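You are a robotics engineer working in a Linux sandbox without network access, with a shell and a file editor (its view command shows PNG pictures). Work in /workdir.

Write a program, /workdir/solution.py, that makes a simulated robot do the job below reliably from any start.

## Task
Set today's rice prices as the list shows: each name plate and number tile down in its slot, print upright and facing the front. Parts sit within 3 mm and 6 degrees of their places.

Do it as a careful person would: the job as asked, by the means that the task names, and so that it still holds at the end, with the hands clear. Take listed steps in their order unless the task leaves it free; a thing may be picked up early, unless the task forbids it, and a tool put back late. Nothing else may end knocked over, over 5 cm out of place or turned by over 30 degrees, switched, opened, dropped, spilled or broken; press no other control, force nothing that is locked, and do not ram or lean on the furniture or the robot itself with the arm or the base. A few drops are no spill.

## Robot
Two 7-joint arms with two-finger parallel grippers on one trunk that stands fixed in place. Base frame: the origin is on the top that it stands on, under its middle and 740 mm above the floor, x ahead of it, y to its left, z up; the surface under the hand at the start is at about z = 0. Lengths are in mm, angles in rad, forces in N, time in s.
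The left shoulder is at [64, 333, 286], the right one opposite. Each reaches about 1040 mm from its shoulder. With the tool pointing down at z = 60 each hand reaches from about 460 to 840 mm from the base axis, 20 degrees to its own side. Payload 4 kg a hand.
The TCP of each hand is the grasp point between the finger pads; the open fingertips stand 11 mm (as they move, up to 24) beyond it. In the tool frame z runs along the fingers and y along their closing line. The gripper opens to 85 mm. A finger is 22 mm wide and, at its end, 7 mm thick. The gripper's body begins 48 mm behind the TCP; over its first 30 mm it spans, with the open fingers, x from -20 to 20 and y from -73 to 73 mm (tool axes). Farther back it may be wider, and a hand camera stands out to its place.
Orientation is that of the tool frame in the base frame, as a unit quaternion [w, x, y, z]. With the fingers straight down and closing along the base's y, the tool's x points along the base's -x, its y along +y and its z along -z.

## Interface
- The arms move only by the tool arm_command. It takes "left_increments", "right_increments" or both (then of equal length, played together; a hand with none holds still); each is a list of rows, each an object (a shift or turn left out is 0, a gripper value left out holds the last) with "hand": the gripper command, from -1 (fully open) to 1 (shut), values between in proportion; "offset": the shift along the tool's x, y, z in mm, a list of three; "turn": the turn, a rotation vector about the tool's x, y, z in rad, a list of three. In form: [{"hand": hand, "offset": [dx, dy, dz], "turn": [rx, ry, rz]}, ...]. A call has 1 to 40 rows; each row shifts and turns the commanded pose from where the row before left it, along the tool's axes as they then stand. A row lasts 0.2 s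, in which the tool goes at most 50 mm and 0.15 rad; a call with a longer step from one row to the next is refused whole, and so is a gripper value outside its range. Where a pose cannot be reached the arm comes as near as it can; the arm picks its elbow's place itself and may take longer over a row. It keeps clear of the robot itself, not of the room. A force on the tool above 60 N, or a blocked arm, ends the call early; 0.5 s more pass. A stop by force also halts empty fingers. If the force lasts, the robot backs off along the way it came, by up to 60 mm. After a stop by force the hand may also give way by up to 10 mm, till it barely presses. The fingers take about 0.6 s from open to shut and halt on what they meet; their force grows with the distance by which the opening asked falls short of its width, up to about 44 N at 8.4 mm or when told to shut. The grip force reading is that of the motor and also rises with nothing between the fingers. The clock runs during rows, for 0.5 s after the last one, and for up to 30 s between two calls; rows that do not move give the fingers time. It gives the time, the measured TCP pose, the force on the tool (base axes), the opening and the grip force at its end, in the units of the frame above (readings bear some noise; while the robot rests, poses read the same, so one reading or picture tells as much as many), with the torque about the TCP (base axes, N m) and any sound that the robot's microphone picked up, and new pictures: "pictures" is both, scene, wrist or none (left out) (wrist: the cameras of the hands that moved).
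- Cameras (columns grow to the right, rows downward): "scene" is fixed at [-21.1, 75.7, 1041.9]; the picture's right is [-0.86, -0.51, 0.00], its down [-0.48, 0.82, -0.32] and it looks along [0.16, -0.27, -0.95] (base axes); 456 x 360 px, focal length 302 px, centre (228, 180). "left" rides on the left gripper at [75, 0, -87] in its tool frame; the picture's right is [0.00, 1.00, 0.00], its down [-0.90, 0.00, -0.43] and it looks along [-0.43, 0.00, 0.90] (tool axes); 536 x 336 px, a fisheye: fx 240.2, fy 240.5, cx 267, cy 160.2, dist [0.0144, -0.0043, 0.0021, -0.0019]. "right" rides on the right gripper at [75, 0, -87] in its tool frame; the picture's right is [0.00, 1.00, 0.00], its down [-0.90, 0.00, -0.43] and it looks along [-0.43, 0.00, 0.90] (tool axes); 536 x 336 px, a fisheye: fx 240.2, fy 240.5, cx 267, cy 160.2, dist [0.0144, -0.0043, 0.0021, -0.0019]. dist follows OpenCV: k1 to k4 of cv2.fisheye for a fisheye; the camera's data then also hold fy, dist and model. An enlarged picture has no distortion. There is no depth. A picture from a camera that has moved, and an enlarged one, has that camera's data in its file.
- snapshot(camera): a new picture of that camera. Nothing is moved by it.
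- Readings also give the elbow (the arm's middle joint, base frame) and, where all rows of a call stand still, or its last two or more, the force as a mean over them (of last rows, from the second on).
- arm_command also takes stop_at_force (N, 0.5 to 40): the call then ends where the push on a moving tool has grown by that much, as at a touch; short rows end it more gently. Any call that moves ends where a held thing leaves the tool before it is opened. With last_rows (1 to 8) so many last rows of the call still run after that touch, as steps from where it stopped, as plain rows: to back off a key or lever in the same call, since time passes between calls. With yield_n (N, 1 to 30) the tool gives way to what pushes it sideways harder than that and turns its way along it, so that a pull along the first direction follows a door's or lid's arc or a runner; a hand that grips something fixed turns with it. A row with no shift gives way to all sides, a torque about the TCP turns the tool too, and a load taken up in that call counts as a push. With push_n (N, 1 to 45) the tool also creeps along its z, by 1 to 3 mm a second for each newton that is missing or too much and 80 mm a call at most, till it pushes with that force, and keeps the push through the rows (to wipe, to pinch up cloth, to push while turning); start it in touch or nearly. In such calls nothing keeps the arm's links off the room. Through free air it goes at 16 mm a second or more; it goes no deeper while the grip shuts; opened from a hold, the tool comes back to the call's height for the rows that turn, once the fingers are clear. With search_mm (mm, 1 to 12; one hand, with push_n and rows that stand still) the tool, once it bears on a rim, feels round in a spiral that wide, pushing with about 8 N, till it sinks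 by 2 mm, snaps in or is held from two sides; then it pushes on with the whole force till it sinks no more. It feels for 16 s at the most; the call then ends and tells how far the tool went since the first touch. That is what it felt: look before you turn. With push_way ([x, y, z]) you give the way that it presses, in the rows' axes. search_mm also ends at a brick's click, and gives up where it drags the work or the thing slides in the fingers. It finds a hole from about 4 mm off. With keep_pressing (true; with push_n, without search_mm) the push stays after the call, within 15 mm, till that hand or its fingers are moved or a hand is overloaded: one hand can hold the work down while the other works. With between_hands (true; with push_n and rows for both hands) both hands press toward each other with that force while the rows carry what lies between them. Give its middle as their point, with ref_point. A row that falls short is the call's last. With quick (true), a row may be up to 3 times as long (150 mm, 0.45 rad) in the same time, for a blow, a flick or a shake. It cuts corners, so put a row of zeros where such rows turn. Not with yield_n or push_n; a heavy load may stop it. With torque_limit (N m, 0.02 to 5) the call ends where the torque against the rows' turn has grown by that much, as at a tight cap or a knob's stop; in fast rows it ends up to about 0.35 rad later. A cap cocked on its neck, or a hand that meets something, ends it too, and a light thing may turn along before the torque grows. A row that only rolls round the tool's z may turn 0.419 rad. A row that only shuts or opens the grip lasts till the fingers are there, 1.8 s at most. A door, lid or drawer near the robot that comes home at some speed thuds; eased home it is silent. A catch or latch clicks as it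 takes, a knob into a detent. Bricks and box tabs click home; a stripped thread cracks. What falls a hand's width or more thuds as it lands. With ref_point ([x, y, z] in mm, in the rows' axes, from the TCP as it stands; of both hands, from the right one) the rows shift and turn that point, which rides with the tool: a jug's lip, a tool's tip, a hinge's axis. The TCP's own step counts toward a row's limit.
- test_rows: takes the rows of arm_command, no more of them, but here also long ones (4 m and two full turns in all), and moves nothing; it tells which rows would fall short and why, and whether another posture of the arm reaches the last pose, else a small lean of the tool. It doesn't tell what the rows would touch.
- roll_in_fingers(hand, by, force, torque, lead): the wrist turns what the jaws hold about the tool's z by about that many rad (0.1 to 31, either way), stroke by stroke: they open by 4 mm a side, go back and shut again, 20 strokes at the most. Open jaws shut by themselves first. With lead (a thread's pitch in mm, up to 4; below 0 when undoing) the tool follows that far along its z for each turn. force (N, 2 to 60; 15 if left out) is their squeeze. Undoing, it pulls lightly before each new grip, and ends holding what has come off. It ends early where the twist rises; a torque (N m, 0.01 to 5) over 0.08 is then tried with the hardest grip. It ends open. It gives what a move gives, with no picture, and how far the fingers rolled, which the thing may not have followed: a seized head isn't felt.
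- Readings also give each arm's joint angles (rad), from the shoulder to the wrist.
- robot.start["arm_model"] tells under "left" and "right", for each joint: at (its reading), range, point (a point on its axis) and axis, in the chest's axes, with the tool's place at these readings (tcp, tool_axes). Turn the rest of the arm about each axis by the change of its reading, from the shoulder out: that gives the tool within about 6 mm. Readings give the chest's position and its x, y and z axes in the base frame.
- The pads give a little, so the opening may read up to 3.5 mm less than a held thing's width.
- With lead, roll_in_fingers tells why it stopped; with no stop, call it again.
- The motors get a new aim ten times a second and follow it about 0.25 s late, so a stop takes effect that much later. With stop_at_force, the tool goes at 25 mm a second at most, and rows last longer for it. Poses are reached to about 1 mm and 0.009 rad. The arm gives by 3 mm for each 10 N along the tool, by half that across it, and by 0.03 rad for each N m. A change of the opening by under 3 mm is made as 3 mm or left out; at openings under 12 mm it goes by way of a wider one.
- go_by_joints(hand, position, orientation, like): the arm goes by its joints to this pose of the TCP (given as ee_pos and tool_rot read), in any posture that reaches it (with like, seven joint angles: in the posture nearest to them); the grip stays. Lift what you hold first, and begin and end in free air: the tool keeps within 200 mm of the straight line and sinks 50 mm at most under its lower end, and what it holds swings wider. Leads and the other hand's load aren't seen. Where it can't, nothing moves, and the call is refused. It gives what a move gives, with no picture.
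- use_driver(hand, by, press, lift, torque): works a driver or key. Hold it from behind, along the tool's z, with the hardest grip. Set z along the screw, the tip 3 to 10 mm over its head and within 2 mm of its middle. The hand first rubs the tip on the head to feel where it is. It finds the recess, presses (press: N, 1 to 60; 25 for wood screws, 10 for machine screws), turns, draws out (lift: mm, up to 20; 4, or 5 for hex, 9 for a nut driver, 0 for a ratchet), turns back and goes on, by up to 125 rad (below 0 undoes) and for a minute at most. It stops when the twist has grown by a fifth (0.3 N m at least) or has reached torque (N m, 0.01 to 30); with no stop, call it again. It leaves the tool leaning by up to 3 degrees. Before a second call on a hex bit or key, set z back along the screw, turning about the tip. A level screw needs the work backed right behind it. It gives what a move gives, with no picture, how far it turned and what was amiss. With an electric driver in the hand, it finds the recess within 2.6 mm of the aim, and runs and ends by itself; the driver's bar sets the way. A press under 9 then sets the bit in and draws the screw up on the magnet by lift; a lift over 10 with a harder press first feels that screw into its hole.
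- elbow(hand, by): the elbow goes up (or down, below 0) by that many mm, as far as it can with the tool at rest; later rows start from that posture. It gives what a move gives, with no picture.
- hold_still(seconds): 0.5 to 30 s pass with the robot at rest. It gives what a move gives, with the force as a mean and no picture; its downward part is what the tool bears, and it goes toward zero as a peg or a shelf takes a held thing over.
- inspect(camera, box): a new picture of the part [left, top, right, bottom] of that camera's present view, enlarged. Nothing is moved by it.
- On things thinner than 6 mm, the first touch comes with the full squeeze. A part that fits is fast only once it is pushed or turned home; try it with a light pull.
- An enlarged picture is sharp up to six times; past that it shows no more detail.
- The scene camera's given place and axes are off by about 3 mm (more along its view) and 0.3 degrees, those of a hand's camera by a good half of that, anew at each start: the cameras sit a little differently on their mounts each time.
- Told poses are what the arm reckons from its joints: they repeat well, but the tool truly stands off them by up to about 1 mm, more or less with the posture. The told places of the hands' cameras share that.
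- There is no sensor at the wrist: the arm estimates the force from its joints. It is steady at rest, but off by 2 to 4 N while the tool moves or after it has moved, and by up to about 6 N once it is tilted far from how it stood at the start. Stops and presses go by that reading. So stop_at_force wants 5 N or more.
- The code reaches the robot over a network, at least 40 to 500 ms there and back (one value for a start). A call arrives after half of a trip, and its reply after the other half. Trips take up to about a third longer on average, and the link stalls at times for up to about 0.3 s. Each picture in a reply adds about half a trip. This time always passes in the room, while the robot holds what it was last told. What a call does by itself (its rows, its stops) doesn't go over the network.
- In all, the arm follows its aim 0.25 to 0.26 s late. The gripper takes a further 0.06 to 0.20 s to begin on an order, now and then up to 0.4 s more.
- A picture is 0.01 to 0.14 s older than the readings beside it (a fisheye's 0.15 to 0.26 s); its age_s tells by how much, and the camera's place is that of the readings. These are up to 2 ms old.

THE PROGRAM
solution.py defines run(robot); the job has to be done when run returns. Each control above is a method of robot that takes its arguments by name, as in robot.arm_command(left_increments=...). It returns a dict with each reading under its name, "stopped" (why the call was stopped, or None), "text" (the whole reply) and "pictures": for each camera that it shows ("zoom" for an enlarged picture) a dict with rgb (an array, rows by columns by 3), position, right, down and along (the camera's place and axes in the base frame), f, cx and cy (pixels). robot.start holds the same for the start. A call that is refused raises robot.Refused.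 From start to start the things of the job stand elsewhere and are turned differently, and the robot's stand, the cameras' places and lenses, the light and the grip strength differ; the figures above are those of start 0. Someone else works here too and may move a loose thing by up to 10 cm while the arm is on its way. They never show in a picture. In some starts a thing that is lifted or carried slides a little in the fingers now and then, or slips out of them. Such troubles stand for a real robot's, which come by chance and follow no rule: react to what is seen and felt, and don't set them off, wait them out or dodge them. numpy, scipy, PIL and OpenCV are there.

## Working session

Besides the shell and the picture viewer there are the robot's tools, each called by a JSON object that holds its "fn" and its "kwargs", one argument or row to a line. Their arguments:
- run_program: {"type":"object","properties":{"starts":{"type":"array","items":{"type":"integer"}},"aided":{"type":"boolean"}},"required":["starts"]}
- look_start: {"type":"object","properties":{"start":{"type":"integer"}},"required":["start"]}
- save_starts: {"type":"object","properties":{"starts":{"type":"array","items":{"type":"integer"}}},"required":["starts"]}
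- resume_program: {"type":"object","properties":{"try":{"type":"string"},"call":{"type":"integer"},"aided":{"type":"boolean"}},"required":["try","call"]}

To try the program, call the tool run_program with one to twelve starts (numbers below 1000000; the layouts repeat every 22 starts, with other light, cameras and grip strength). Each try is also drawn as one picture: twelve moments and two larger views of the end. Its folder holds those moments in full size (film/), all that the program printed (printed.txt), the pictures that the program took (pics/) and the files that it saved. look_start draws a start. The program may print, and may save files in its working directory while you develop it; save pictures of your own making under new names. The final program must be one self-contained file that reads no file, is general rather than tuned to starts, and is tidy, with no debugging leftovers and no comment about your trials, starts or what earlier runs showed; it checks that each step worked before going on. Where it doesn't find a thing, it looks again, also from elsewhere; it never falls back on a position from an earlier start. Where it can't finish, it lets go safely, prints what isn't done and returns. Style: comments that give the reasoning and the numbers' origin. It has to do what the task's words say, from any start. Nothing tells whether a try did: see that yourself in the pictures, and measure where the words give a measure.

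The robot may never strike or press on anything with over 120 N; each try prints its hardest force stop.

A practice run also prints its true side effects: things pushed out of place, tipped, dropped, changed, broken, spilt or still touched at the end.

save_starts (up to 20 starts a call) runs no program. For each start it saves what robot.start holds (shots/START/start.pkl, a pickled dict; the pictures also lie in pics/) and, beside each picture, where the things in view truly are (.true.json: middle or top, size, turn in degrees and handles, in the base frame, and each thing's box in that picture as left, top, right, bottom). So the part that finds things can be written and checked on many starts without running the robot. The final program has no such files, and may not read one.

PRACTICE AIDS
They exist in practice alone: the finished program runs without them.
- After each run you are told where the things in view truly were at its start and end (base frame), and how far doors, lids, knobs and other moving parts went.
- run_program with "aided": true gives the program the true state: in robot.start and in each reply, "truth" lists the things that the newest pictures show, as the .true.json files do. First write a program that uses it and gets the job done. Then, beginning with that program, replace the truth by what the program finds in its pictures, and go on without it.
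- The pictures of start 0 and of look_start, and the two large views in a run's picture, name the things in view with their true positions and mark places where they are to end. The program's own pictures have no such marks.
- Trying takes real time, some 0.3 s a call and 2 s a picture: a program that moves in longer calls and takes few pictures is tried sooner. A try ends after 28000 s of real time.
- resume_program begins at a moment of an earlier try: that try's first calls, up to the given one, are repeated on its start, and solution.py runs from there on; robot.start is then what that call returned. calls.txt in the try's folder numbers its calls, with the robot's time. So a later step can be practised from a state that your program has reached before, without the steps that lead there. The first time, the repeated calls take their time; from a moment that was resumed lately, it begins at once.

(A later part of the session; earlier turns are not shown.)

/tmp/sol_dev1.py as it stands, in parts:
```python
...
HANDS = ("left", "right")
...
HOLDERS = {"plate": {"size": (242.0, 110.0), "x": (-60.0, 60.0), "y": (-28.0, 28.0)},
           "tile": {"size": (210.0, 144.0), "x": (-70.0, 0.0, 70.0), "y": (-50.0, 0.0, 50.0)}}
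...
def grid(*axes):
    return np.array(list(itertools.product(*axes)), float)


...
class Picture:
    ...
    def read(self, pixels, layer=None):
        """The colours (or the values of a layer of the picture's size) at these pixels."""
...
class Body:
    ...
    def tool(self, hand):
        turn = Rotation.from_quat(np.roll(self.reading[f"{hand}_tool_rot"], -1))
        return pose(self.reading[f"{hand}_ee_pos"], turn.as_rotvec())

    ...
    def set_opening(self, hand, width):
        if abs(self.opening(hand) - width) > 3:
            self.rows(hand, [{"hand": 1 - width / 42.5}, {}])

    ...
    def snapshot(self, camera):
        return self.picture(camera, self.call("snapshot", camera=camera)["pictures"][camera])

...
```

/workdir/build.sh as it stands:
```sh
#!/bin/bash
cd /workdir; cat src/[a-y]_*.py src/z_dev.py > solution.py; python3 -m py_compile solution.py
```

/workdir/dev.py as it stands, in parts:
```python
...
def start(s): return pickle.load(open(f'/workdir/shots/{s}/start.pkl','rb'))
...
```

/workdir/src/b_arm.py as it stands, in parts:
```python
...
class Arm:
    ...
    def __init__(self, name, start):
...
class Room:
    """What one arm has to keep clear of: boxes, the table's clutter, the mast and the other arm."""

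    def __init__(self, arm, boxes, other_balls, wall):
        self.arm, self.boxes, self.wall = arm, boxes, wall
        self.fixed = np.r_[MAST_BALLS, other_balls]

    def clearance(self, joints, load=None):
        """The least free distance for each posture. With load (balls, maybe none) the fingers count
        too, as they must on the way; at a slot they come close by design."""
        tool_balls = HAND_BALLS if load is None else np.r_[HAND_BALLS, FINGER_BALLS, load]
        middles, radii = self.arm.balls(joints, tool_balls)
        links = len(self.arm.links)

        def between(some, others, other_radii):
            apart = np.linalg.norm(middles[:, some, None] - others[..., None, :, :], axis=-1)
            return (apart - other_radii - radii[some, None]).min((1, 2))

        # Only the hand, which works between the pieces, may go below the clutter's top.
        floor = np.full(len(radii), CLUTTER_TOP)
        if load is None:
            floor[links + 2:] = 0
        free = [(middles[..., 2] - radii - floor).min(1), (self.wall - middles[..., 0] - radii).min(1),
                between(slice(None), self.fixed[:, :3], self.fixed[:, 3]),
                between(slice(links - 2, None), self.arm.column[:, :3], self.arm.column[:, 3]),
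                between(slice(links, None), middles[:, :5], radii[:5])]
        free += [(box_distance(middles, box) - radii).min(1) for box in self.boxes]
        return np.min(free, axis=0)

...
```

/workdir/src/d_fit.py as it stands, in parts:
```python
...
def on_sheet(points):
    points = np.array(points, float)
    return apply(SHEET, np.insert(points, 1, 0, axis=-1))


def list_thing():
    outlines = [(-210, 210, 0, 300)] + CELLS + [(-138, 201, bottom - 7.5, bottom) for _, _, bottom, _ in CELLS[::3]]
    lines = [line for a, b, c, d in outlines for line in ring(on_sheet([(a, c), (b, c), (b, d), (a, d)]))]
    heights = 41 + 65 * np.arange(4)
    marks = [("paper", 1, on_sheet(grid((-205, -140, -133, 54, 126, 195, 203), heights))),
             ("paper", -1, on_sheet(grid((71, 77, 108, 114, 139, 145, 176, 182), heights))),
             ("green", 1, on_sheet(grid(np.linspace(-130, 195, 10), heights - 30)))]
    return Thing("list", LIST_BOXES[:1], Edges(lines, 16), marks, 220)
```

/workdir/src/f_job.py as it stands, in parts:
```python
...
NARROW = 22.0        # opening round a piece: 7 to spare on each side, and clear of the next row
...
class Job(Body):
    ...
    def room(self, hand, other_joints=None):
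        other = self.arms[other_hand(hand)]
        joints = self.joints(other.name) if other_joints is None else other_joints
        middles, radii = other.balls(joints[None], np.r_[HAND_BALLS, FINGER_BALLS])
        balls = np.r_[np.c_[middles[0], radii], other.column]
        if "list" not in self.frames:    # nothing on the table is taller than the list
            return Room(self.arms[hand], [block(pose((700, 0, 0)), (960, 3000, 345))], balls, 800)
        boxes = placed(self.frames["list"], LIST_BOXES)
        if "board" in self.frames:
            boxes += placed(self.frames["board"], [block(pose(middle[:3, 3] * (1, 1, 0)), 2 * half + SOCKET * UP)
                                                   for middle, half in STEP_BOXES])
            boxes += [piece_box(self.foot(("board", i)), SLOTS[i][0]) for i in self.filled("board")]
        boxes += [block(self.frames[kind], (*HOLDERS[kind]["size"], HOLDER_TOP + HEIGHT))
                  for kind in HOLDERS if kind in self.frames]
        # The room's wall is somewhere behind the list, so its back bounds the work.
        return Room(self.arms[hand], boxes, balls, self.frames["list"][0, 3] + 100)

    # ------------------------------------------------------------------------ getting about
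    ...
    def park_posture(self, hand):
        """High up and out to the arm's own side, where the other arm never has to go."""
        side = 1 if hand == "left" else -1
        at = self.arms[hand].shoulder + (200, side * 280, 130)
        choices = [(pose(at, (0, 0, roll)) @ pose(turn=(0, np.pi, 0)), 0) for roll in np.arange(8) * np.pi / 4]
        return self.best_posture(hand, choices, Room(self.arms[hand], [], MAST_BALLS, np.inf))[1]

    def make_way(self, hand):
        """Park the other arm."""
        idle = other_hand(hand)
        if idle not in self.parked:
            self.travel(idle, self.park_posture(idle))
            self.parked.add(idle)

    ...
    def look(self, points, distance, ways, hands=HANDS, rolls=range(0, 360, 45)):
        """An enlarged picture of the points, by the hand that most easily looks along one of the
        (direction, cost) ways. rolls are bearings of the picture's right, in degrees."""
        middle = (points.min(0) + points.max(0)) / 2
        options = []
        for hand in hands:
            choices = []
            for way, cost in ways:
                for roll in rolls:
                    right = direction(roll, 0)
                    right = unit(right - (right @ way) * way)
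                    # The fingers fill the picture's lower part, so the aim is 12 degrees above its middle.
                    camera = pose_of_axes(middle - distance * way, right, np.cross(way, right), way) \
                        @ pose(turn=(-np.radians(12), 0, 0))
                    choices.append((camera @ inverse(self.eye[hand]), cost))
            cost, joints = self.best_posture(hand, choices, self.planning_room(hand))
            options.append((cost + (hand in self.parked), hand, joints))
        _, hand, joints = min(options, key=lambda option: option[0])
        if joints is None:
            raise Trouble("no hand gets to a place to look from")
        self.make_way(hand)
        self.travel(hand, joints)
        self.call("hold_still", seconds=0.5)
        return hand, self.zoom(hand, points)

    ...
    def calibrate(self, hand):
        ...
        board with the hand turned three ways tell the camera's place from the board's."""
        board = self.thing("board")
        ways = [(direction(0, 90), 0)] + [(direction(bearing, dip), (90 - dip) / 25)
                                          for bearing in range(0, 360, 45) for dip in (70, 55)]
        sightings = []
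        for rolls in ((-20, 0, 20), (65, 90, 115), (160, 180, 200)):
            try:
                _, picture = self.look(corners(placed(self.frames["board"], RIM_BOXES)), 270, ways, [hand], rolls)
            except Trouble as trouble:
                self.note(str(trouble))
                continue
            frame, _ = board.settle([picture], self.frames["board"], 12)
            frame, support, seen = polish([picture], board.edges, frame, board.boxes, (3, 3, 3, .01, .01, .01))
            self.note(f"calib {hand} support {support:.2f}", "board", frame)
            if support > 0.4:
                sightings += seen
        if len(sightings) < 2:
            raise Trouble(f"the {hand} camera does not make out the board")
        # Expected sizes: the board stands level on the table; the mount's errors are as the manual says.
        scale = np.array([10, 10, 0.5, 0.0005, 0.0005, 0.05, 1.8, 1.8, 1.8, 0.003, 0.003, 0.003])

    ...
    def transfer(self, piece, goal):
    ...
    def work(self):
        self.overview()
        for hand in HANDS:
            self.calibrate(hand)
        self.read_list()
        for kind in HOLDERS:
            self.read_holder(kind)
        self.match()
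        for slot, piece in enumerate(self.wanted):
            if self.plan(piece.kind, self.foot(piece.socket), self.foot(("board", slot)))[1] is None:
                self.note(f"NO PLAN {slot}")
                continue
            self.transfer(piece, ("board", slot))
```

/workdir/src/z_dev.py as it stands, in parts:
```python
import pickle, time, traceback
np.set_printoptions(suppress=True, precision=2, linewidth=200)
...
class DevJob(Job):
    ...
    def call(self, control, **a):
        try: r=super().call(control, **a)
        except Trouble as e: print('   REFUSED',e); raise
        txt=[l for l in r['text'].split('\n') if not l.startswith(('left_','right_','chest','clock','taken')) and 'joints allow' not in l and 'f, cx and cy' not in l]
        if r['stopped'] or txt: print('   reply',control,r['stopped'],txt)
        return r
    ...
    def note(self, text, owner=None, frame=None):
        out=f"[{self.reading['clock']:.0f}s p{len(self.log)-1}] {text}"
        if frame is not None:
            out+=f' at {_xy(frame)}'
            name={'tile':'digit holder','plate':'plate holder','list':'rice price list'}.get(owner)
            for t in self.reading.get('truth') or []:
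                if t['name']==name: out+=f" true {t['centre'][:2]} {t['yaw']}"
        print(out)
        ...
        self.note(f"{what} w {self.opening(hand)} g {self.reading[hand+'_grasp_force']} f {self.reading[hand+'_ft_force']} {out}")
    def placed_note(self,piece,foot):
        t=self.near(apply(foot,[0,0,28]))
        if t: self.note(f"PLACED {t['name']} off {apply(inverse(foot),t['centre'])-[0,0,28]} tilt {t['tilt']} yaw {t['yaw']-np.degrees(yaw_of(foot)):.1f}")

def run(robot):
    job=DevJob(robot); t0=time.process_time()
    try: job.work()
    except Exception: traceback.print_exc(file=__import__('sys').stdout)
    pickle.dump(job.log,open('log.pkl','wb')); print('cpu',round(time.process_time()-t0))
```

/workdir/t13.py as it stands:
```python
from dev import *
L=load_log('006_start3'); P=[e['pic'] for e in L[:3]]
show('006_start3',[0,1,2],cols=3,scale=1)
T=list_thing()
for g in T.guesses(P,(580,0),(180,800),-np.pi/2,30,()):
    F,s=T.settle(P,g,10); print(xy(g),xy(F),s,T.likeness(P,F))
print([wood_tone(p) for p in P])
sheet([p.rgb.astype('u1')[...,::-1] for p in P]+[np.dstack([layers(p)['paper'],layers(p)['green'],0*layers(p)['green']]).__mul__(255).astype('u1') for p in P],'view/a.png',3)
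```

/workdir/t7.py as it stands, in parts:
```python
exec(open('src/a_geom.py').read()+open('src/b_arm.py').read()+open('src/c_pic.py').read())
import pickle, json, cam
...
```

View /workdir/view/a.png

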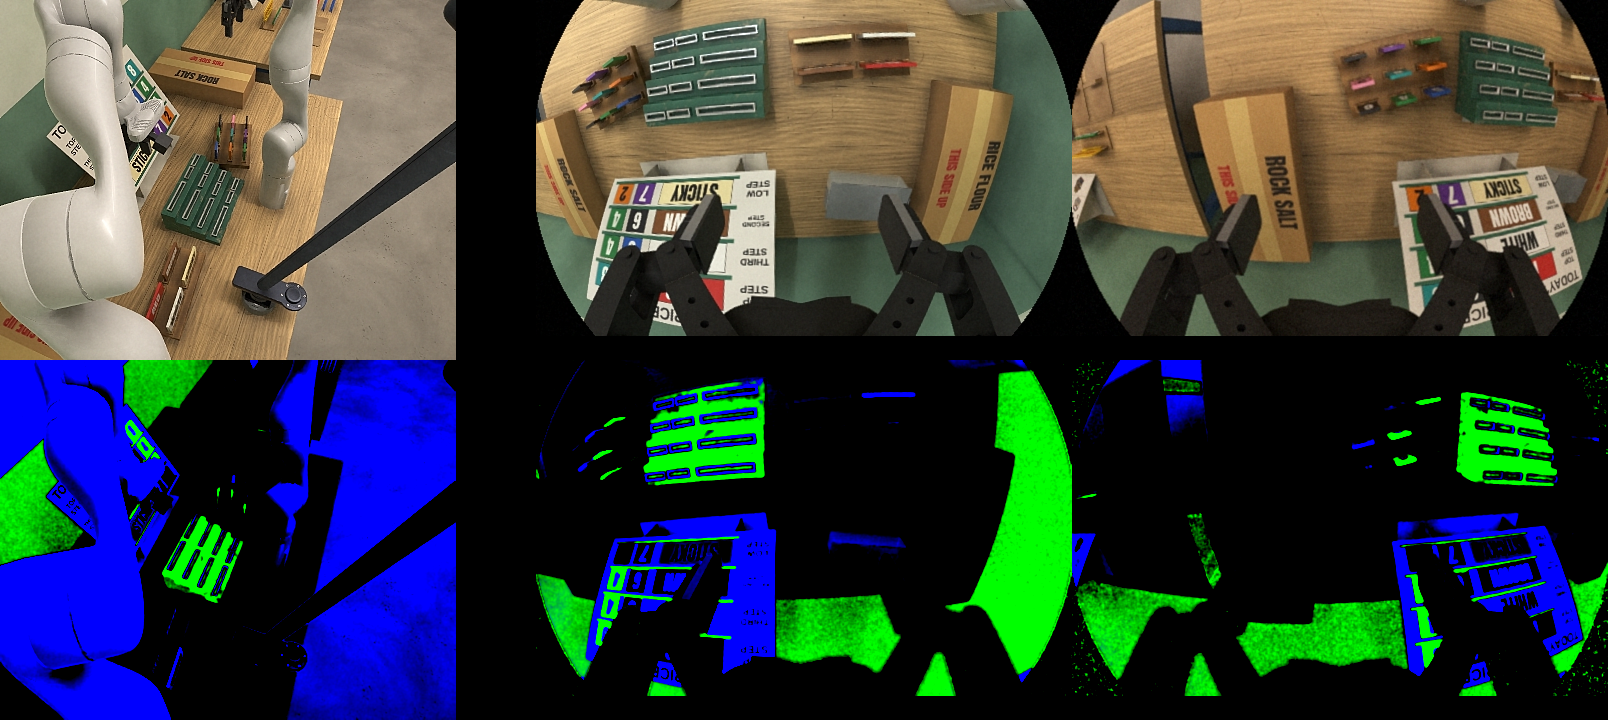

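```bash
cd /workdir && python3 - <<'EOF'
import re
def sub(f,a,b):
    s=open(f).read(); assert s.count(a)==1,(f,a,s.count(a)); open(f,'w').write(s.replace(a,b))
sub('src/d_fit.py','marks = [("paper", 1, on_sheet(grid((-205','marks = [("paper", 2, on_sheet(grid((-205')
sub('src/d_fit.py','("green", 1, on_sheet(','("green", 0.7, on_sheet(')
sub('src/b_arm.py','def __init__(self, arm, boxes, other_balls, wall):\n        self.arm, self.boxes, self.wall = arm, boxes, wall','def __init__(self, arm, boxes, other_balls, bounds):\n        self.arm, self.boxes, self.bounds = arm, boxes, bounds')
sub('src/b_arm.py','(self.wall - middles[..., 0] - radii).min(1),','(np.minimum(middles[..., :2] - self.bounds[0], self.bounds[1] - middles[..., :2]).min(2) - radii).min(1),')
sub('src/f_job.py','3000, 345))], balls, 800)','3000, 345))], balls, self.bounds())')
sub('src/f_job.py','''        # The room's wall is somewhere behind the list, so its back bounds the work.
        return Room(self.arms[hand], boxes, balls, self.frames["list"][0, 3] + 100)
''','''        return Room(self.arms[hand], boxes, balls, self.bounds())

    def bounds(self):
        ys = [self.arms[hand].shoulder[1] + side * 170 for hand, side in zip(HANDS, (1, -1))]
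        ys += [self.robot.start[f"{hand}_ee_pos"][1] + side * 120 for hand, side in zip(HANDS, (1, -1))]
        ys += [self.frames[kind][1, 3] + side * 340 for kind in HOLDERS if kind in self.frames for side in (1, -1)]
        return np.array([(-300, min(ys)), (self.frames["list"][0, 3] + 100 if "list" in self.frames else 700, max(ys))])
''')
sub('src/f_job.py','''        side = 1 if hand == "left" else -1
        at = self.arms[hand].shoulder + (200, side * 280, 130)
''','''        side = 1 if hand == "left" else -1
        at = self.arms[hand].shoulder + (250, side * 280, 130)
        at[1] = np.clip(at[1], self.bounds()[0, 1] + 130, self.bounds()[1, 1] - 130)
''')
sub('src/f_job.py','MAST_BALLS, np.inf))[1]','MAST_BALLS, self.bounds()))[1]')
sub('src/f_job.py','''            except Trouble as trouble:
                self.note(str(trouble))
''','''            except Trouble as trouble:
                self.note(str(trouble))
                if "stopped" in str(trouble):
                    raise
''')
sub('src/f_job.py','''            self.transfer(piece, ("board", slot))
''','''            try:
                self.transfer(piece, ("board", slot))
            except Trouble as trouble:
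                self.note(f"TROUBLE {trouble}")
                if "left the tool" not in str(trouble):
                    raise
                self.call("hold_still", seconds=1)
                self.snapshot("scene")
                self.snapshot(self.hand)
                self.show_truth(piece)
                self.set_opening(self.hand, NARROW)
''')
sub('src/f_job.py','''        self.make_way(hand)
        self.set_opening(hand, NARROW)
''','''        self.hand = hand
        self.make_way(hand)
        self.set_opening(hand, NARROW)
''')
sub('src/z_dev.py','''    def placed_note(''','''    def show_truth(self,piece):
        for t in self.reading.get('truth') or []:
            if ('rice plate' in t['name'] or 'tile' in t['name']) and t['tilt']>3: print('   ',t)
        print('   tool',self.tool(self.hand)[:3,3])
    def placed_note(''')
sub('src/z_dev.py',"""    pickle.dump(job.log,open('log.pkl','wb')); print('cpu',round(time.process_time()-t0))""","""    pickle.dump(job.log,open('log.pkl','wb')); print('cpu',round(time.process_time()-t0))
    out=BUF.getvalue(); open('out.txt','w').write(out); sys.stdout=OLD
    print('\\n'.join(l[:200] for l in out.split('\\n') if any(k in l for k in ('TROUBLE','Trouble','Error','NO PLAN','cpu','leant'))))""")
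sub('src/z_dev.py',"""    job=DevJob(robot); t0=time.process_time()""","""    OLD=sys.stdout; BUF=sys.stdout=io.StringIO()
    job=DevJob(robot); t0=time.process_time()""")
sub('src/z_dev.py',"import pickle, time, traceback","import pickle, time, traceback, sys, io")
EOF
./build.sh; python3 t13.py
```

```text
[ 564. -284.    0.  -84.] [ 558.08 -286.69   -0.56  -85.79] 0.66663057 0.3348007
[ 540. -276.    0.  -81.] [ 557.18 -286.52   -0.81  -85.71] 0.6553598 0.32006896
[ 584. -292.    0.  -90.] [ 567.93 -288.62    0.14  -87.45] 0.5816877 0.34165865
[ 636. -336.    0.  -84.] [ 635.75 -342.96    0.08  -83.35] 0.43194515 0.14439733
[ 652. -344.    0.  -84.] [ 639.47 -352.75   -0.05  -81.87] 0.41943738 0.035291508
[array([4.84, 0.22, 0.38], dtype=float32), array([4.8 , 0.19, 0.37], dtype=float32), array([4.78, 0.25, 0.41], dtype=float32)]
```

{"fn": "run_program", "kwargs": {
  "starts": [1,3,4,5,6,7],
  "aided": true
}}

```text
start 1: the program ran to its end; ended at 447 s after 266 calls; force stops 0; side effects: none; picture: runs/008_start1/film.png
truly, at the start (base frame, mm): red rice plate middle [228.0, 151.0, 48.0], turned -78.0 degrees; white rice plate middle [173.0, 140.0, 48.0], turned -78.0 degrees; brown rice plate middle [253.0, 34.0, 48.0], turned -78.0 degrees; sticky rice plate middle [198.0, 22.0, 48.0], turned -78.0 degrees; number five tile middle [480.0, -429.0, 48.0], turned -88.0 degrees; number two tile middle [430.0, -430.0, 48.0], turned -88.0 degrees; number four tile middle [381.0, -432.0, 48.0], turned -88.0 degrees; number four tile middle [483.0, -499.0, 48.0], turned -88.0 degrees; number eight tile middle [433.0, -500.0, 48.0], turned -88.0 degrees; number seven tile middle [383.0, -502.0, 48.0], turned -88.0 degrees;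 number six tile middle [485.0, -569.0, 48.0], turned -88.0 degrees; number six tile middle [385.0, -572.0, 48.0], turned -88.0 degrees; rice price list middle [638.0, -238.0, 173.0], turned -87.0 degrees; right clip middle [595.0, 36.0, 53.0], turned to -0.0 degrees (shut 0.0, open 100.0); box lid middle [602.0, 134.0, 67.0], turned -94.0 degrees; number three tile middle [435.0, -570.0, 48.0], turned -88.0 degrees
truly, at the end (base frame, mm): red rice plate middle [388.0, -160.0, 122.0], turned -86.0 degrees; white rice plate middle [342.0, -163.0, 98.0], turned -86.0 degrees; brown rice plate middle [296.0, -165.0, 74.0], turned -86.0 degrees; sticky rice plate middle [250.0, -169.0, 50.0], turned -86.0 degrees; number five tile middle [348.0, -256.0, 98.0], turned -86.0 degrees; number two tile middle [260.0, -315.0, 50.0], turned -86.0 degrees; number four tile middle [352.0, -309.0, 98.0], turned -86.0 degrees; number four tile middle [306.0, -313.0, 74.0], turned -86.0 degrees; number eight tile middle [398.0, -306.0, 122.0], turned -86.0 degrees; number seven tile middle [256.0, -261.0, 50.0], turned -86.0 degrees; number six tile middle [302.0, -259.0, 74.0], turned -86.0 degrees; number six tile middle [395.0, -253.0, 122.0], turned -86.0 degrees; rice price list middle [638.0, -238.0, 173.0], turned -87.0 degrees; digit holder middle [432.0, -500.0, 15.0], turned -88.0 degrees; number three tile middle [435.0, -570.0, 48.0], turned -88.0 degrees; flour carton middle [524.0, 366.0, 45.0], turned -87.0 degrees
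truly, parts that move: right clip turns from 0 (shut) to 100 (open) degrees: -0 at the start, -0 to -0 on the way, -0 at the end
cpu 39

start 3: the program ran to its end; ended at 398 s after 241 calls; force stops 0; side effects: none; picture: runs/008_start3/film.png
truly, at the start (base frame, mm): red rice plate middle [246.0, 131.0, 48.0], turned -83.0 degrees; white rice plate middle [191.0, 124.0, 48.0], turned -83.0 degrees; brown rice plate middle [262.0, 12.0, 48.0], turned -83.0 degrees; sticky rice plate middle [206.0, 5.0, 48.0], turned -83.0 degrees; number five tile middle [299.0, -418.0, 48.0], turned -73.0 degrees; number two tile middle [251.0, -432.0, 48.0], turned -73.0 degrees; number four tile middle [203.0, -446.0, 48.0], turned -73.0 degrees; number four tile middle [319.0, -485.0, 48.0], turned -73.0 degrees; number eight tile middle [271.0, -499.0, 48.0], turned -73.0 degrees; number seven tile middle [223.0, -513.0, 48.0], turned -73.0 degrees; number six tile middle [339.0, -552.0, 48.0], turned -73.0 degrees; number six tile middle [243.0, -580.0, 48.0], turned -73.0 degrees; number three tile middle [291.0, -566.0, 48.0], turned -73.0 degrees; right clip middle [537.0, 23.0, 53.0], turned to -0.0 degrees (shut 0.0, open 100.0); salt carton middle [515.0, -788.0, 45.0], turned -87.0 degrees; box lid middle [548.0, 121.0, 67.0], turned -96.0 degrees
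truly, at the end (base frame, mm): red rice plate middle [323.0, -164.0, 122.0], turned -88.0 degrees; white rice plate middle [276.0, -166.0, 98.0], turned -88.0 degrees; brown rice plate middle [231.0, -168.0, 74.0], turned -88.0 degrees; sticky rice plate middle [185.0, -170.0, 50.0], turned -88.0 degrees; number five tile middle [280.0, -260.0, 98.0], turned -88.0 degrees; number two tile middle [189.0, -317.0, 50.0], turned -88.0 degrees; number four tile middle [282.0, -313.0, 98.0], turned -88.0 degrees; number four tile middle [236.0, -315.0, 74.0], turned -88.0 degrees; number eight tile middle [328.0, -311.0, 122.0], turned -88.0 degrees; number seven tile middle [223.0, -513.0, 48.0], turned -74.0 degrees; number six tile middle [499.0, -624.0, 4.0], turned -11.0 degrees; number six tile middle [326.0, -258.0, 122.0], turned -88.0 degrees; rice price list middle [562.0, -285.0, 173.0], turned -86.0 degrees; digit holder middle [271.0, -499.0, 15.0], turned -74.0 degrees; number three tile middle [291.0, -566.0, 48.0], turned -73.0 degrees; flour carton middle [478.0, 356.0, 45.0], turned -89.0 degrees
truly, parts that move: right clip turns from 0 (shut) to 100 (open) degrees: -0 at the start, -0 to -0 on the way, -0 at the end
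[111s p16] NO PLAN 1
[173s p28] TROUBLE the left arm was stopped on its way: stopped (left hand): the held thing left the tool; the commanded pose is now the measured one
cpu 33

start 4: the program ran to its end; ended at 484 s after 285 calls; force stops 0; side effects: none; picture: runs/008_start4/film.png
truly, at the start (base frame, mm): red rice plate middle [224.0, 151.0, 48.0], turned -107.0 degrees; white rice plate middle [171.0, 168.0, 48.0], turned -107.0 degrees; brown rice plate middle [189.0, 37.0, 48.0], turned -107.0 degrees; sticky rice plate middle [135.0, 53.0, 48.0], turned -107.0 degrees; number five tile middle [368.0, -468.0, 48.0], turned -111.0 degrees; number two tile middle [322.0, -450.0, 48.0], turned -111.0 degrees; number four tile middle [275.0, -432.0, 48.0], turned -111.0 degrees; number four tile middle [343.0, -534.0, 48.0], turned -111.0 degrees; number eight tile middle [297.0, -516.0, 48.0], turned -111.0 degrees; number seven tile middle [250.0, -498.0, 48.0], turned -111.0 degrees; number six tile middle [318.0, -599.0, 48.0], turned -111.0 degrees; number six tile middle [225.0, -563.0, 48.0], turned -111.0 degrees; right clip middle [548.0, 53.0, 53.0], turned to -0.0 degrees (shut 0.0, open 100.0); rice price list middle [551.0, -245.0, 173.0], turned -92.0 degrees; box lid middle [555.0, 151.0, 67.0], turned -94.0 degrees; clip box middle [555.0, 151.0, 32.0], turned -94.0 degrees
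truly, at the end (base frame, mm): red rice plate middle [341.0, -143.0, 122.0], turned -86.0 degrees; white rice plate middle [295.0, -145.0, 98.0], turned -86.0 degrees; brown rice plate middle [249.0, -150.0, 74.0], turned -86.0 degrees; sticky rice plate middle [204.0, -153.0, 50.0], turned -86.0 degrees; number five tile middle [302.0, -239.0, 98.0], turned -86.0 degrees; number two tile middle [214.0, -299.0, 50.0], turned -86.0 degrees; number four tile middle [305.0, -292.0, 98.0], turned -86.0 degrees; number four tile middle [260.0, -296.0, 74.0], turned -86.0 degrees; number eight tile middle [352.0, -290.0, 122.0], turned -86.0 degrees; number seven tile middle [210.0, -245.0, 50.0], turned -86.0 degrees; number six tile middle [256.0, -242.0, 74.0], turned -86.0 degrees; number six tile middle [347.0, -236.0, 122.0], turned -86.0 degrees; rice price list middle [551.0, -245.0, 173.0], turned -92.0 degrees; digit holder middle [297.0, -516.0, 15.0], turned -111.0 degrees; number three tile middle [272.0, -581.0, 48.0], turned -111.0 degrees; flour carton middle [476.0, 383.0, 45.0], turned -87.0 degrees
truly, parts that move: right clip turns from 0 (shut) to 100 (open) degrees: -0 at the start, -0 to -0 on the way, -0 at the end
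cpu 38

start 5: the program ran to its end; ended at 510 s after 281 calls; force stops 0; side effects: none; picture: runs/008_start5/film.png
truly, at the start (base frame, mm): red rice plate middle [228.0, 93.0, 48.0], turned -64.0 degrees; white rice plate middle [177.0, 69.0, 48.0], turned -64.0 degrees; brown rice plate middle [280.0, -15.0, 48.0], turned -64.0 degrees; sticky rice plate middle [229.0, -39.0, 48.0], turned -64.0 degrees; number five tile middle [373.0, -493.0, 48.0], turned -107.0 degrees; number two tile middle [326.0, -479.0, 48.0], turned -107.0 degrees; number four tile middle [278.0, -465.0, 48.0], turned -107.0 degrees; number four tile middle [353.0, -560.0, 48.0], turned -107.0 degrees; number eight tile middle [305.0, -546.0, 48.0], turned -107.0 degrees; number seven tile middle [258.0, -532.0, 48.0], turned -107.0 degrees; number six tile middle [333.0, -628.0, 48.0], turned -107.0 degrees; number six tile middle [238.0, -599.0, 48.0], turned -107.0 degrees; right clip middle [581.0, -56.0, 53.0], turned to -0.0 degrees (shut 0.0, open 100.0); box lid middle [602.0, 41.0, 67.0], turned -102.0 degrees; number three tile middle [285.0, -613.0, 48.0], turned -107.0 degrees; rice price list middle [559.0, -332.0, 173.0], turned -86.0 degrees
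truly, at the end (base frame, mm): red rice plate middle [349.0, -220.0, 122.0], turned -94.0 degrees; white rice plate middle [303.0, -216.0, 98.0], turned -94.0 degrees; brown rice plate middle [257.0, -213.0, 74.0], turned -94.0 degrees; sticky rice plate middle [211.0, -209.0, 50.0], turned -94.0 degrees; number five tile middle [296.0, -309.0, 98.0], turned -94.0 degrees; number two tile middle [200.0, -356.0, 50.0], turned -94.0 degrees; number four tile middle [292.0, -363.0, 98.0], turned -94.0 degrees; number four tile middle [246.0, -360.0, 74.0], turned -94.0 degrees; number eight tile middle [338.0, -365.0, 122.0], turned -94.0 degrees; number seven tile middle [204.0, -302.0, 50.0], turned -94.0 degrees; number six tile middle [250.0, -305.0, 74.0], turned -94.0 degrees; number six tile middle [341.0, -312.0, 122.0], turned -94.0 degrees; rice price list middle [559.0, -332.0, 173.0], turned -86.0 degrees; digit holder middle [305.0, -546.0, 15.0], turned -106.0 degrees; number three tile middle [285.0, -613.0, 48.0], turned -106.0 degrees; right clip middle [581.0, -56.0, 53.0], turned to -0.0 degrees (shut 0.0, open 100.0)
truly, parts that move: right clip turns from 0 (shut) to 100 (open) degrees: -0 at the start, -0 to -0 on the way, -0 at the end
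cpu 39

start 6: the program ran to its end; ended at 560 s after 265 calls; force stops 0; side effects: none; picture: runs/008_start6/film.png
truly, at the start (base frame, mm): red rice plate middle [234.0, 48.0, 48.0], turned -115.0 degrees; white rice plate middle [184.0, 72.0, 48.0], turned -115.0 degrees; brown rice plate middle [184.0, -61.0, 48.0], turned -115.0 degrees; sticky rice plate middle [133.0, -37.0, 48.0], turned -115.0 degrees; number five tile middle [330.0, -507.0, 48.0], turned -73.0 degrees; number two tile middle [282.0, -522.0, 48.0], turned -73.0 degrees; number four tile middle [234.0, -537.0, 48.0], turned -73.0 degrees; number four tile middle [350.0, -574.0, 48.0], turned -73.0 degrees; number eight tile middle [303.0, -589.0, 48.0], turned -73.0 degrees; number seven tile middle [255.0, -604.0, 48.0], turned -73.0 degrees; number six tile middle [371.0, -641.0, 48.0], turned -73.0 degrees; number six tile middle [276.0, -671.0, 48.0], turned -73.0 degrees; number three tile middle [323.0, -656.0, 48.0], turned -73.0 degrees; digit holder middle [303.0, -589.0, 15.0], turned -73.0 degrees; rice price list middle [573.0, -379.0, 173.0], turned -99.0 degrees; box lid middle [573.0, 53.0, 67.0], turned -98.0 degrees
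truly, at the end (base frame, mm): red rice plate middle [339.0, -225.0, 122.0], turned -90.0 degrees; white rice plate middle [293.0, -224.0, 98.0], turned -90.0 degrees; brown rice plate middle [247.0, -225.0, 74.0], turned -90.0 degrees; sticky rice plate middle [201.0, -225.0, 50.0], turned -90.0 degrees; number five tile middle [293.0, -318.0, 98.0], turned -90.0 degrees; number two tile middle [201.0, -371.0, 50.0], turned -90.0 degrees; number four tile middle [293.0, -372.0, 98.0], turned -91.0 degrees; number four tile middle [247.0, -372.0, 74.0], turned -90.0 degrees; number eight tile middle [339.0, -372.0, 122.0], turned -90.0 degrees; number seven tile middle [255.0, -604.0, 48.0], turned -73.0 degrees; number six tile middle [247.0, -317.0, 74.0], turned -90.0 degrees; number six tile middle [339.0, -318.0, 122.0], turned -90.0 degrees; rice price list middle [573.0, -379.0, 173.0], turned -99.0 degrees; digit holder middle [303.0, -589.0, 15.0], turned -73.0 degrees; number three tile middle [324.0, -656.0, 48.0], turned -73.0 degrees; flour carton middle [511.0, 290.0, 45.0], turned -91.0 degrees
truly, parts that move: right clip turns from 0 (shut) to 100 (open) degrees: -0 at the start, -0 to -0 on the way, -0 at the end
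[185s p16] NO PLAN 1
cpu 37

start 7: the program ran to its end; ended at 562 s after 290 calls; force stops 0; side effects: none; picture: runs/008_start7/film.png
truly, at the start (base frame, mm): red rice plate middle [228.0, 209.0, 48.0], turned -79.0 degrees; white rice plate middle [173.0, 199.0, 48.0], turned -79.0 degrees; brown rice plate middle [250.0, 92.0, 48.0], turned -79.0 degrees; sticky rice plate middle [195.0, 81.0, 48.0], turned -79.0 degrees; number five tile middle [388.0, -395.0, 48.0], turned -119.0 degrees; number two tile middle [345.0, -371.0, 48.0], turned -119.0 degrees; number four tile middle [301.0, -346.0, 48.0], turned -119.0 degrees; number four tile middle [355.0, -456.0, 48.0], turned -119.0 degrees; number eight tile middle [311.0, -432.0, 48.0], turned -119.0 degrees; number seven tile middle [267.0, -408.0, 48.0], turned -119.0 degrees; number six tile middle [321.0, -517.0, 48.0], turned -119.0 degrees; number six tile middle [233.0, -469.0, 48.0], turned -119.0 degrees; right clip middle [556.0, 122.0, 53.0], turned to -0.0 degrees (shut 0.0, open 100.0); number three tile middle [277.0, -493.0, 48.0], turned -119.0 degrees; rice price list middle [575.0, -215.0, 173.0], turned -84.0 degrees; digit holder middle [311.0, -432.0, 15.0], turned -119.0 degrees
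truly, at the end (base frame, mm): red rice plate middle [358.0, -81.0, 122.0], turned -83.0 degrees; white rice plate middle [312.0, -87.0, 98.0], turned -84.0 degrees; brown rice plate middle [266.0, -93.0, 74.0], turned -83.0 degrees; sticky rice plate middle [221.0, -98.0, 50.0], turned -83.0 degrees; number five tile middle [322.0, -179.0, 98.0], turned -83.0 degrees; number two tile middle [237.0, -244.0, 50.0], turned -83.0 degrees; number four tile middle [328.0, -234.0, 98.0], turned -83.0 degrees; number four tile middle [283.0, -239.0, 74.0], turned -83.0 degrees; number eight tile middle [374.0, -228.0, 122.0], turned -83.0 degrees; number seven tile middle [231.0, -191.0, 50.0], turned -83.0 degrees; number six tile middle [277.0, -185.0, 74.0], turned -83.0 degrees; number six tile middle [368.0, -174.0, 122.0], turned -83.0 degrees; rice price list middle [575.0, -215.0, 173.0], turned -84.0 degrees; digit holder middle [310.0, -432.0, 15.0], turned -119.0 degrees; number three tile middle [277.0, -493.0, 48.0], turned -119.0 degrees; right clip middle [556.0, 122.0, 53.0], turned to -0.0 degrees (shut 0.0, open 100.0)
truly, parts that move: right clip turns from 0 (shut) to 100 (open) degrees: -0 at the start, -0 to -0 on the way, -0 at the end
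cpu 39
```

```bash
cd /workdir; for s in 1 3 4 5 6 7; do echo "== $s"; python3 - <<EOF
import re
for l in open('runs/008_start$s/out.txt'):
    l=l.rstrip()
    m=re.search(r'true-exp \[(.*?)\] tilt (\S+)',l)
    if m:
        v=[float(x) for x in m.group(1).split()]
        if max(map(abs,v))>2 or float(m.group(2))>1: print(l[:170])
    elif 'moved' in l and float(re.search(r'moved (\S+)',l).group(1))>2.5: print(l[:170])
    elif 'inserted' in l:
        v=[float(x) for x in re.search(r'off \[(.*?)\]',l).group(1).split()]
        if v[2]>1: print(l[:50],l[l.index('off ['):])
    elif 'reply' in l and 'stop_at' not in l and 'arm_command' not in l: print(l[:260])
    elif l.startswith('    ') : print(l[:260])
    elif 'overview' in l and float(l.split()[4])<0.5: print(l[:100])
EOF
done; grep -c . runs/008_start1/out.txt; grep "reply" runs/008_start1/out.txt | cut -c1-300 | sort | uniq -c | sort -rn | head -5
```

```text
== 1
[134s p18] lifted w 6.7 g 23.4 f [2.0, -0.1, -1.1] true-exp [-0.35 -0.7   2.13] tilt 0 yaw 0.4 number seven tile
[263s p33] lifted w 6.7 g 23.9 f [1.6, 0.5, -1.2] true-exp [1.28 0.11 2.41] tilt 0 yaw 0.5 number six tile
== 3
[3s p2] overview list 0.47 at [ 558.08 -286.69   -0.56  -85.79]
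[100s p13] lifted w 6.7 g 28.7 f [1.8, 1.2, -0.8] true-exp [-0.62  0.28  2.3 ] tilt 0 yaw -0.1 sticky rice plate
[104s p15] arrived w 6.7 g 28.7 f [1.6, 0.3, 0.5] true-exp [ 0.03 -0.6   2.1 ] tilt 0 yaw 0.1 sticky rice plate
[129s p20] inserted: stopped in row 5 (left hand): off [-1.1  0.2  7.9] force [0.8, 0.1, 0.3]
   reply go_by_joints stopped (left hand): the held thing left the tool; the commanded pose is now the measured one ['heard: thud', 'stopped (left hand): the held thing left the tool; the commanded pose is now the measured one']
    {'name': 'number six tile', 'centre': [499.0, -624.0, 4.0], 'size': [40.0, 7.0, 56.0], 'yaw': -11.0, 'tilt': 90, 'foot_top_z': [0.0, 7.0]}
[198s p34] inserted: stopped in row 5 (left hand): off [ 0.4 -0.   8.3] force [2.1, 1.0, -1.1]
[385s p62] lifted w 6.7 g 28.9 f [0.4, 0.2, -0.2] true-exp [-0.18  0.01 -1.47] tilt 2 yaw -0.2 number eight tile
[389s p64] arrived w 6.7 g 28.2 f [0.1, 0.0, 2.3] true-exp [-0.94  0.41 -1.77] tilt 2 yaw -0.1 number eight tile
[395s p64] inserted: stopped in row 5 (right hand) off [-0.3  0.6  2.3] force [0.7, 1.2, 3.7]
== 4
[274s p35] arrived w 6.8 g 29.2 f [1.7, 1.6, -4.3] true-exp [-0.98  0.01  0.13] tilt 2 yaw 0.1 number six tile
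[279s p35] inserted: stopped in row 5 (right hand) off [-0.3  0.1  1.5] force [1.5, -2.6, -0.1]
[304s p40] inserted: stopped in row 5 (right hand) off [-1.1  0.2  2.5] force [1.7, 0.8, -1.8]
[391s p53] lifted w 6.8 g 29.6 f [0.0, 0.5, 2.5] true-exp [0.   0.61 2.14] tilt 0 yaw 0.1 number four tile
[400s p55] inserted: stopped in row 5 (left hand): off [ 0.3 -0.4  6.7] force [0.5, -0.3, 1.3]
[430s p60] arrived w 6.8 g 29.6 f [2.1, 0.3, -1.2] true-exp [-0.02  0.2  -4.8 ] tilt 0 yaw 0.1 red rice plate
[435s p60] inserted: stopped in row 5 (right hand) off [0.  0.  5.5] force [1.4, -0.1, -0.2]
[459s p65] inserted: stopped in row 5 (right hand) off [ 0.2 -0.1  7.8] force [-0.7, -0.4, -1.7]
[474s p68] lifted w 6.8 g 29.9 f [-0.5, -1.7, -0.5] true-exp [-0.22 -0.46  2.43] tilt 0 yaw -0.0 number eight tile
== 5
[130s p15] inserted: stopped in row 5 (left hand): off [-0.2 -0.3  7. ] force [-0.1, -1.2, -1.0]
[163s p20] inserted: stopped in row 5 (left hand): off [-0.3 -0.2  6.8] force [-0.2, -0.5, 0.1]
[312s p40] inserted: stopped in row 4 (right hand) off [-0.  -0.2  8.3] force [1.4, 0.3, -1.8]
[413s p55] inserted: stopped in row 5 (right hand) off [ 0.1 -0.1  7.5] force [2.4, 0.6, 0.0]
== 6
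[4s p2] overview board 0.42 at [ 266.74 -286.17   -0.07  -90.13]
[175s p15] arrived w 7.2 g 34.4 f [-0.2, -2.6, 0.6] true-exp [ 0.51 -0.49 -2.71] tilt 2 yaw -0.2 sticky rice plate
[181s p15] inserted: stopped in row 5 (right hand) off [-0.4 -0.1  4.3] force [-1.0, -1.5, 0.9]
[265s p25] arrived w 6.7 g 34.6 f [2.0, 0.6, -0.3] true-exp [1.23 0.03 2.38] tilt 0 yaw 0.2 brown rice plate
[394s p40] arrived w 6.7 g 35.0 f [-0.9, -0.9, 0.7] true-exp [-0.55 -0.4  -2.08] tilt 1 yaw 0.0 white rice plate
[399s p40] inserted: stopped in row 5 (right hand) off [-0.2  0.1  2. ] force [0.0, -0.4, 0.7]
== 7
[278s p35] arrived w 6.8 g 39.6 f [2.3, 2.9, -2.0] true-exp [0.2  0.02 2.13] tilt 1 yaw 0.2 number six tile
[319s p40] arrived w 6.8 g 39.5 f [2.3, 0.0, -2.0] true-exp [0.68 0.78 2.29] tilt 0 yaw -0.4 number four tile
[430s p55] inserted: stopped in row 5 (left hand): off [-0.1  0.3  6.7] force [0.7, -0.7, 0.7]
[502s p63] lifted w 6.8 g 39.2 f [1.5, 1.2, -3.0] true-exp [ 0.31 -0.1   2.18] tilt 1 yaw -0.1 number six tile
[506s p65] arrived w 6.8 g 39.4 f [2.5, 1.1, -1.9] true-exp [ 0.25 -0.2   2.21] tilt 0 yaw 0.3 number six tile
[546s p68] lifted w 6.8 g 39.4 f [3.3, 2.0, -2.0] true-exp [0.47 0.37 2.7 ] tilt 0 yaw -0.2 number eight tile
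[550s p70] arrived w 6.8 g 39.2 f [1.2, 1.5, -2.4] true-exp [ 0.22 -0.07  2.8 ] tilt 0 yaw 0.5 number eight tile
139
```

```bash
cd /workdir && sed -n 28,75p runs/008_start3/out.txt | cut -c1-420; grep -h "inserted" runs/008_start5/out.txt | cut -c1-330 | head -4; grep -h PLACED runs/008_start*/out.txt | awk '{print}' | sed 's/.*off//' | head -70 | tr '\n' ';' | cut -c1-3000
```

```text
[73s p11]   tone ('tile', 7) 150 [ 3.93 -0.6   0.62]
[73s p11]   tone ('tile', 8) 150 [3.54 0.16 0.15]
[73s p11] match [1, 1, 3, 3, 8, 7, 0, 6, 0, 2, 2, 4] [0.13 0.14 0.35 0.04 0.24 0.22 0.27 0.27 0.19 0.34 0.25 0.26] next [0.2  0.64 1.08 0.25 0.24 0.22 0.36 0.8  0.24 0.75 0.31 0.66]
[73s p11] --- ('plate', 1) -> ('board', 0) left cost 1.6 tilt 0 side 1.0
[93s p11] posture off [-0.03  0.01 -0.04 -0.01  0.02  0.01 -0.02]
[94s p12] measure ('plate', 1) support 0.62 like 0.38 moved 1.0 at [225.95  67.99  -1.53 -82.72] true [226.0, 68.0] -83.0
[98s p12] gripped w 6.7 g 28.8 f [1.1, 1.8, 1.3] 
[100s p13] lifted w 6.7 g 28.7 f [1.8, 1.2, -0.8] true-exp [-0.62  0.28  2.3 ] tilt 0 yaw -0.1 sticky rice plate
[104s p14] measure ('board', 0) support 0.77 like 0.88 moved 0.2 at [ 255.11 -223.76   -0.16  -88.15]
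[104s p15] arrived w 6.7 g 28.7 f [1.6, 0.3, 0.5] true-exp [ 0.03 -0.6   2.1 ] tilt 0 yaw 0.1 sticky rice plate
[108s p15] inserted: None off [ 0.8  0.1 -1.6] force [1.8, 1.8, 2.3]
[111s p16] PLACED sticky rice plate off [0.5  0.66 0.15] tilt 0 yaw 0.1
[111s p16] NO PLAN 1
[111s p16] --- ('tile', 3) -> ('board', 2) left cost 2.0 tilt 20 side 1.0
[115s p16] posture off [-0.  0. -0.  0.  0.  0. -0.]
[116s p17] measure ('tile', 3) support 0.70 like 0.72 moved 0.8 at [ 270.71 -499.49   -1.04  -73.53] true [271.0, -499.0] -73.0
[119s p17] gripped w 6.7 g 28.9 f [1.3, 0.5, 0.5] 
[121s p18] lifted w 6.7 g 28.9 f [0.7, 0.4, 0.4] true-exp [ 0.46 -0.34  1.11] tilt 0 yaw 0.5 number two tile
[125s p19] measure ('board', 2) support 0.71 like 0.72 moved 0.2 at [ 255.04 -223.93   -0.01  -88.15]
[125s p20] arrived w 6.7 g 29.2 f [2.0, 0.0, 0.1] true-exp [-0.06 -0.23  1.8 ] tilt 0 yaw 0.1 number two tile
   reply arm_command stopped in row 5 (left hand): the force on the tool changed by as much as was asked; the commanded pose now lies on the row's line, as far along as the tool got ["stopped in row 5 (left hand): the force on the tool changed by as much as was asked; the commanded pose now lies on the row's line, as far along as the tool got"]
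[129s p20] inserted: stopped in row 5 (left hand): the force on the tool changed by as much as was asked; the commanded pose now lies on the row's line, as far along as the tool got off [-1.1  0.2  7.9] force [0.8, 0.1, 0.3]
[132s p21] PLACED number two tile off [ 0.38 -0.02  0.02] tilt 0 yaw 0.1
[132s p21] --- ('plate', 3) -> ('board', 3) left cost 1.0 tilt 0 side 1.0
[137s p21] posture off [-0. -0. -0.  0.  0. -0. -0.]
[138s p22] measure ('plate', 3) support 0.70 like 0.37 moved 0.2 at [225.96  68.17  -1.61 -82.72] true [226.0, 68.0] -83.0
[142s p22] gripped w 6.7 g 28.5 f [0.8, 0.7, 1.4] 
[144s p23] lifted w 6.7 g 28.9 f [1.9, 0.0, -1.5] true-exp [-0.28 -0.4   1.3 ] tilt 0 yaw -0.2 brown rice plate
[148s p24] measure ('board', 3) support 0.75 like 0.90 moved 0.3 at [ 255.28 -223.95   -0.24  -88.19]
[148s p25] arrived w 6.7 g 28.6 f [1.6, 1.9, -1.0] true-exp [0.21 0.45 1.9 ] tilt 0 yaw 0.2 brown rice plate
[153s p25] inserted: None off [ 0.3  0.3 -1.1] force [1.1, 1.0, 1.6]
[156s p26] PLACED brown rice plate off [-0.18  0.51  0.25] tilt 0 yaw 0.2
[156s p26] --- ('tile', 8) -> ('board', 4) left cost 4.9 tilt 45 side 1.0
[163s p26] posture off [-0.   -0.   -0.    0.   -0.01 -0.    0.02]
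[164s p27] measure ('tile', 8) support 0.72 like 0.71 moved 0.1 at [ 270.7  -499.52   -0.98  -73.52] true [271.0, -499.0] -73.0
[168s p27] gripped w 6.7 g 28.7 f [0.8, 0.5, -0.4] 
[170s p28] lifted w 6.7 g 28.7 f [0.9, 1.2, -0.5] true-exp [-0.87  0.28  1.94] tilt 0 yaw 0.5 number six tile
   reply go_by_joints stopped (left hand): the held thing left the tool; the commanded pose is now the measured one ['heard: thud', 'stopped (left hand): the held thing left the tool; the commanded pose is now the measured one']
[173s p28] TROUBLE the left arm was stopped on its way: stopped (left hand): the held thing left the tool; the commanded pose is now the measured one
    {'name': 'number six tile', 'centre': [499.0, -624.0, 4.0], 'size': [40.0, 7.0, 56.0], 'yaw': -11.0, 'tilt': 90, 'foot_top_z': [0.0, 7.0]}
   tool [ 394.6 -400.3  181.3]
[176s p30] --- ('tile', 7) -> ('board', 5) left cost 2.5 tilt 30 side 1.0
[180s p30] posture off [ 0.   -0.   -0.01  0.    0.02 -0.   -0.02]
[181s p31] measure ('tile', 7) support 0.74 like 0.64 moved 0.4 at [ 270.38 -499.45   -1.14  -73.45] true [271.0, -499.0] -73.0
[186s p31] gripped w 6.7 g 28.8 f [1.8, 0.5, -0.3] 
[187s p32] lifted w 6.7 g 29.0 f [0.6, 0.1, -1.5] true-exp [-0.44  0.85  0.43] tilt 0 yaw 0.3 number four tile
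[193s p33] measure ('board', 5) support 0.78 like 0.79 moved 0.2 at [ 255.09 -224.01   -0.14  -88.1 ]
[193s p34] arrived w 6.7 g 29.0 f [1.9, 0.8, 0.1] true-exp [ 0.05 -0.03  0.74] tilt 0 yaw 0.1 number four tile
[130s p15] inserted: stopped in row 5 (left hand): the force on the tool changed by as much as was asked; the commanded pose now lies on the row's line, as far along as the tool got off [-0.2 -0.3  7. ] force [-0.1, -1.2, -1.0]
[163s p20] inserted: stopped in row 5 (left hand): the force on the tool changed by as much as was asked; the commanded pose now lies on the row's line, as far along as the tool got off [-0.3 -0.2  6.8] force [-0.2, -0.5, 0.1]
[193s p25] inserted: None off [0.3 0.4 0.7] force [-0.9, 1.7, 4.3]
[222s p30] inserted: None off [ 0.   0.3 -0.9] force [-0.9, 0.1, 2.0]
 [-0.07  0.34 -0.01] tilt 0 yaw 0.1; [-0.44 -0.08  0.22] tilt 0 yaw 0.1; [-0.36 -0.62 -0.61] tilt 0 yaw -0.0; [-0.42 -0.32 -0.74] tilt 0 yaw -0.0; [ 0.36 -0.06  0.25] tilt 0 yaw 0.1; [0.44 0.21 0.27] tilt 0 yaw 0.1; [0.58 0.65 0.14] tilt 0 yaw 0.2; [0.8  0.12 0.22] tilt 0 yaw 0.2; [-0.05  0.55  0.25] tilt 0 yaw 0.2; [0.55 0.69 0.3 ] tilt 0 yaw 0.2; [0.75 0.86 0.34] tilt 0 yaw 0.2; [-0.08  0.14  0.42] tilt 0 yaw 0.2; [0.5  0.66 0.15] tilt 0 yaw 0.1; [ 0.38 -0.02  0.02] tilt 0 yaw 0.1; [-0.18  0.51  0.25] tilt 0 yaw 0.2; [-0.17  0.93  0.12] tilt 0 yaw 0.1; [-0.26 -0.33  0.43] tilt 0 yaw 0.0; [0.43 0.45 0.04] tilt 0 yaw 0.1; [-0.61  0.68  0.24] tilt 0 yaw 0.0; [-1.42  0.12  0.04] tilt 0 yaw 0.1; [-0.28  0.21 -0.03] tilt 0 yaw 0.0; [-1.48  0.61  0.01] tilt 0 yaw 0.0; [0.35 0.31 0.29] tilt 0 yaw -0.1; [-0.51  0.02 -0.1 ] tilt 1 yaw 0.1; [-0.37  0.08  0.04] tilt 0 yaw 0.0; [ 0.51 -0.21  0.02] tilt 0 yaw 0.1; [-0.39  0.1   0.29] tilt 0 yaw -0.1; [-0.37  0.46  0.77] tilt 0 yaw -0.1; [-1.3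  -0.13  0.49] tilt 0 yaw -0.0; [-0.03  0.13  0.53] tilt 0 yaw -0.1; [-0.85 -0.46  0.05] tilt 0 yaw 0.1; [ 0.17 -0.44  0.49] tilt 0 yaw -0.0; [0.41 0.14 0.61] tilt 1 yaw -0.0; [0.27 0.47 0.73] tilt 0 yaw -0.1; [-0.42  0.35 -0.58] tilt 0 yaw 0.2; [ 0.6   0.18 -0.08] tilt 0 yaw 0.2; [ 0.63  0.1  -0.39] tilt 0 yaw 0.2; [ 0.19  0.66 -0.49] tilt 0 yaw 0.2; [-0.5   0.13 -0.24] tilt 0 yaw -0.0; [ 0.76  0.35 -0.38] tilt 0 yaw 0.1; [ 0.07  0.14 -0.16] tilt 0 yaw 0.0; [0.47 0.18 0.05] tilt 0 yaw 0.0; [ 0.46  0.3  -0.46] tilt 1 yaw 0.1; [ 0.62  0.54 -0.2 ] tilt 0 yaw 0.1; [ 0.21 -0.72 -0.48] tilt 0 yaw 0.0; [-0.78  0.01 -0.51] tilt 0 yaw 0.1; [0.64 0.15 0.25] tilt 0 yaw -0.0; [-0.55  0.43  0.02] tilt 0 yaw 0.1; [ 0.23 -0.02 -0.05] tilt 0 yaw 0.1; [-0.58  0.33 -0.03] tilt 0 yaw -0.1; [ 0.05  0.39 -0.23] tilt 0 yaw -0.1; [-0.96 -0.16 -0.54] tilt 0 yaw -0.1; [ 0.19  0.4  -0.18] tilt 0 yaw -0.1; [ 0.09  0.35 -0.22] tilt 0 yaw -1.1; [-0.19  0.16 -0.21] tilt 0 yaw -0.1; [-0.03  0.11 -0.26] tilt 0 yaw -0.1; [-0.16  0.13 -0.17] tilt 0 yaw -0.1; [-0.12  0.94  0.74] tilt 0 yaw 0.5; [0.49 0.15 0.3 ] tilt 0 yaw 0.1; [-0.3  -0.04  0.29] tilt 0 yaw 0.1; [-0.1  -0.36  0.38] tilt 0 yaw 0.1; [-0.36  0.44  1.16] tilt 0 yaw 0.5; [0.03 0.59 0.66] tilt 0 yaw 0.5; [-0.12  0.59  0.72] tilt 0 yaw -0.5; [-0.65  0.2   0.85] tilt 0 yaw 0.5; [ 0.14  0.62 -0.07] tilt 1 yaw 0.1; [-1.43  0.86  0.15] tilt 0 yaw 0.5; [-0.3  -0.17  0.59] tilt 0 yaw 0.5; [-0.6   0.08  0.38] tilt 0 yaw 0.5;
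```

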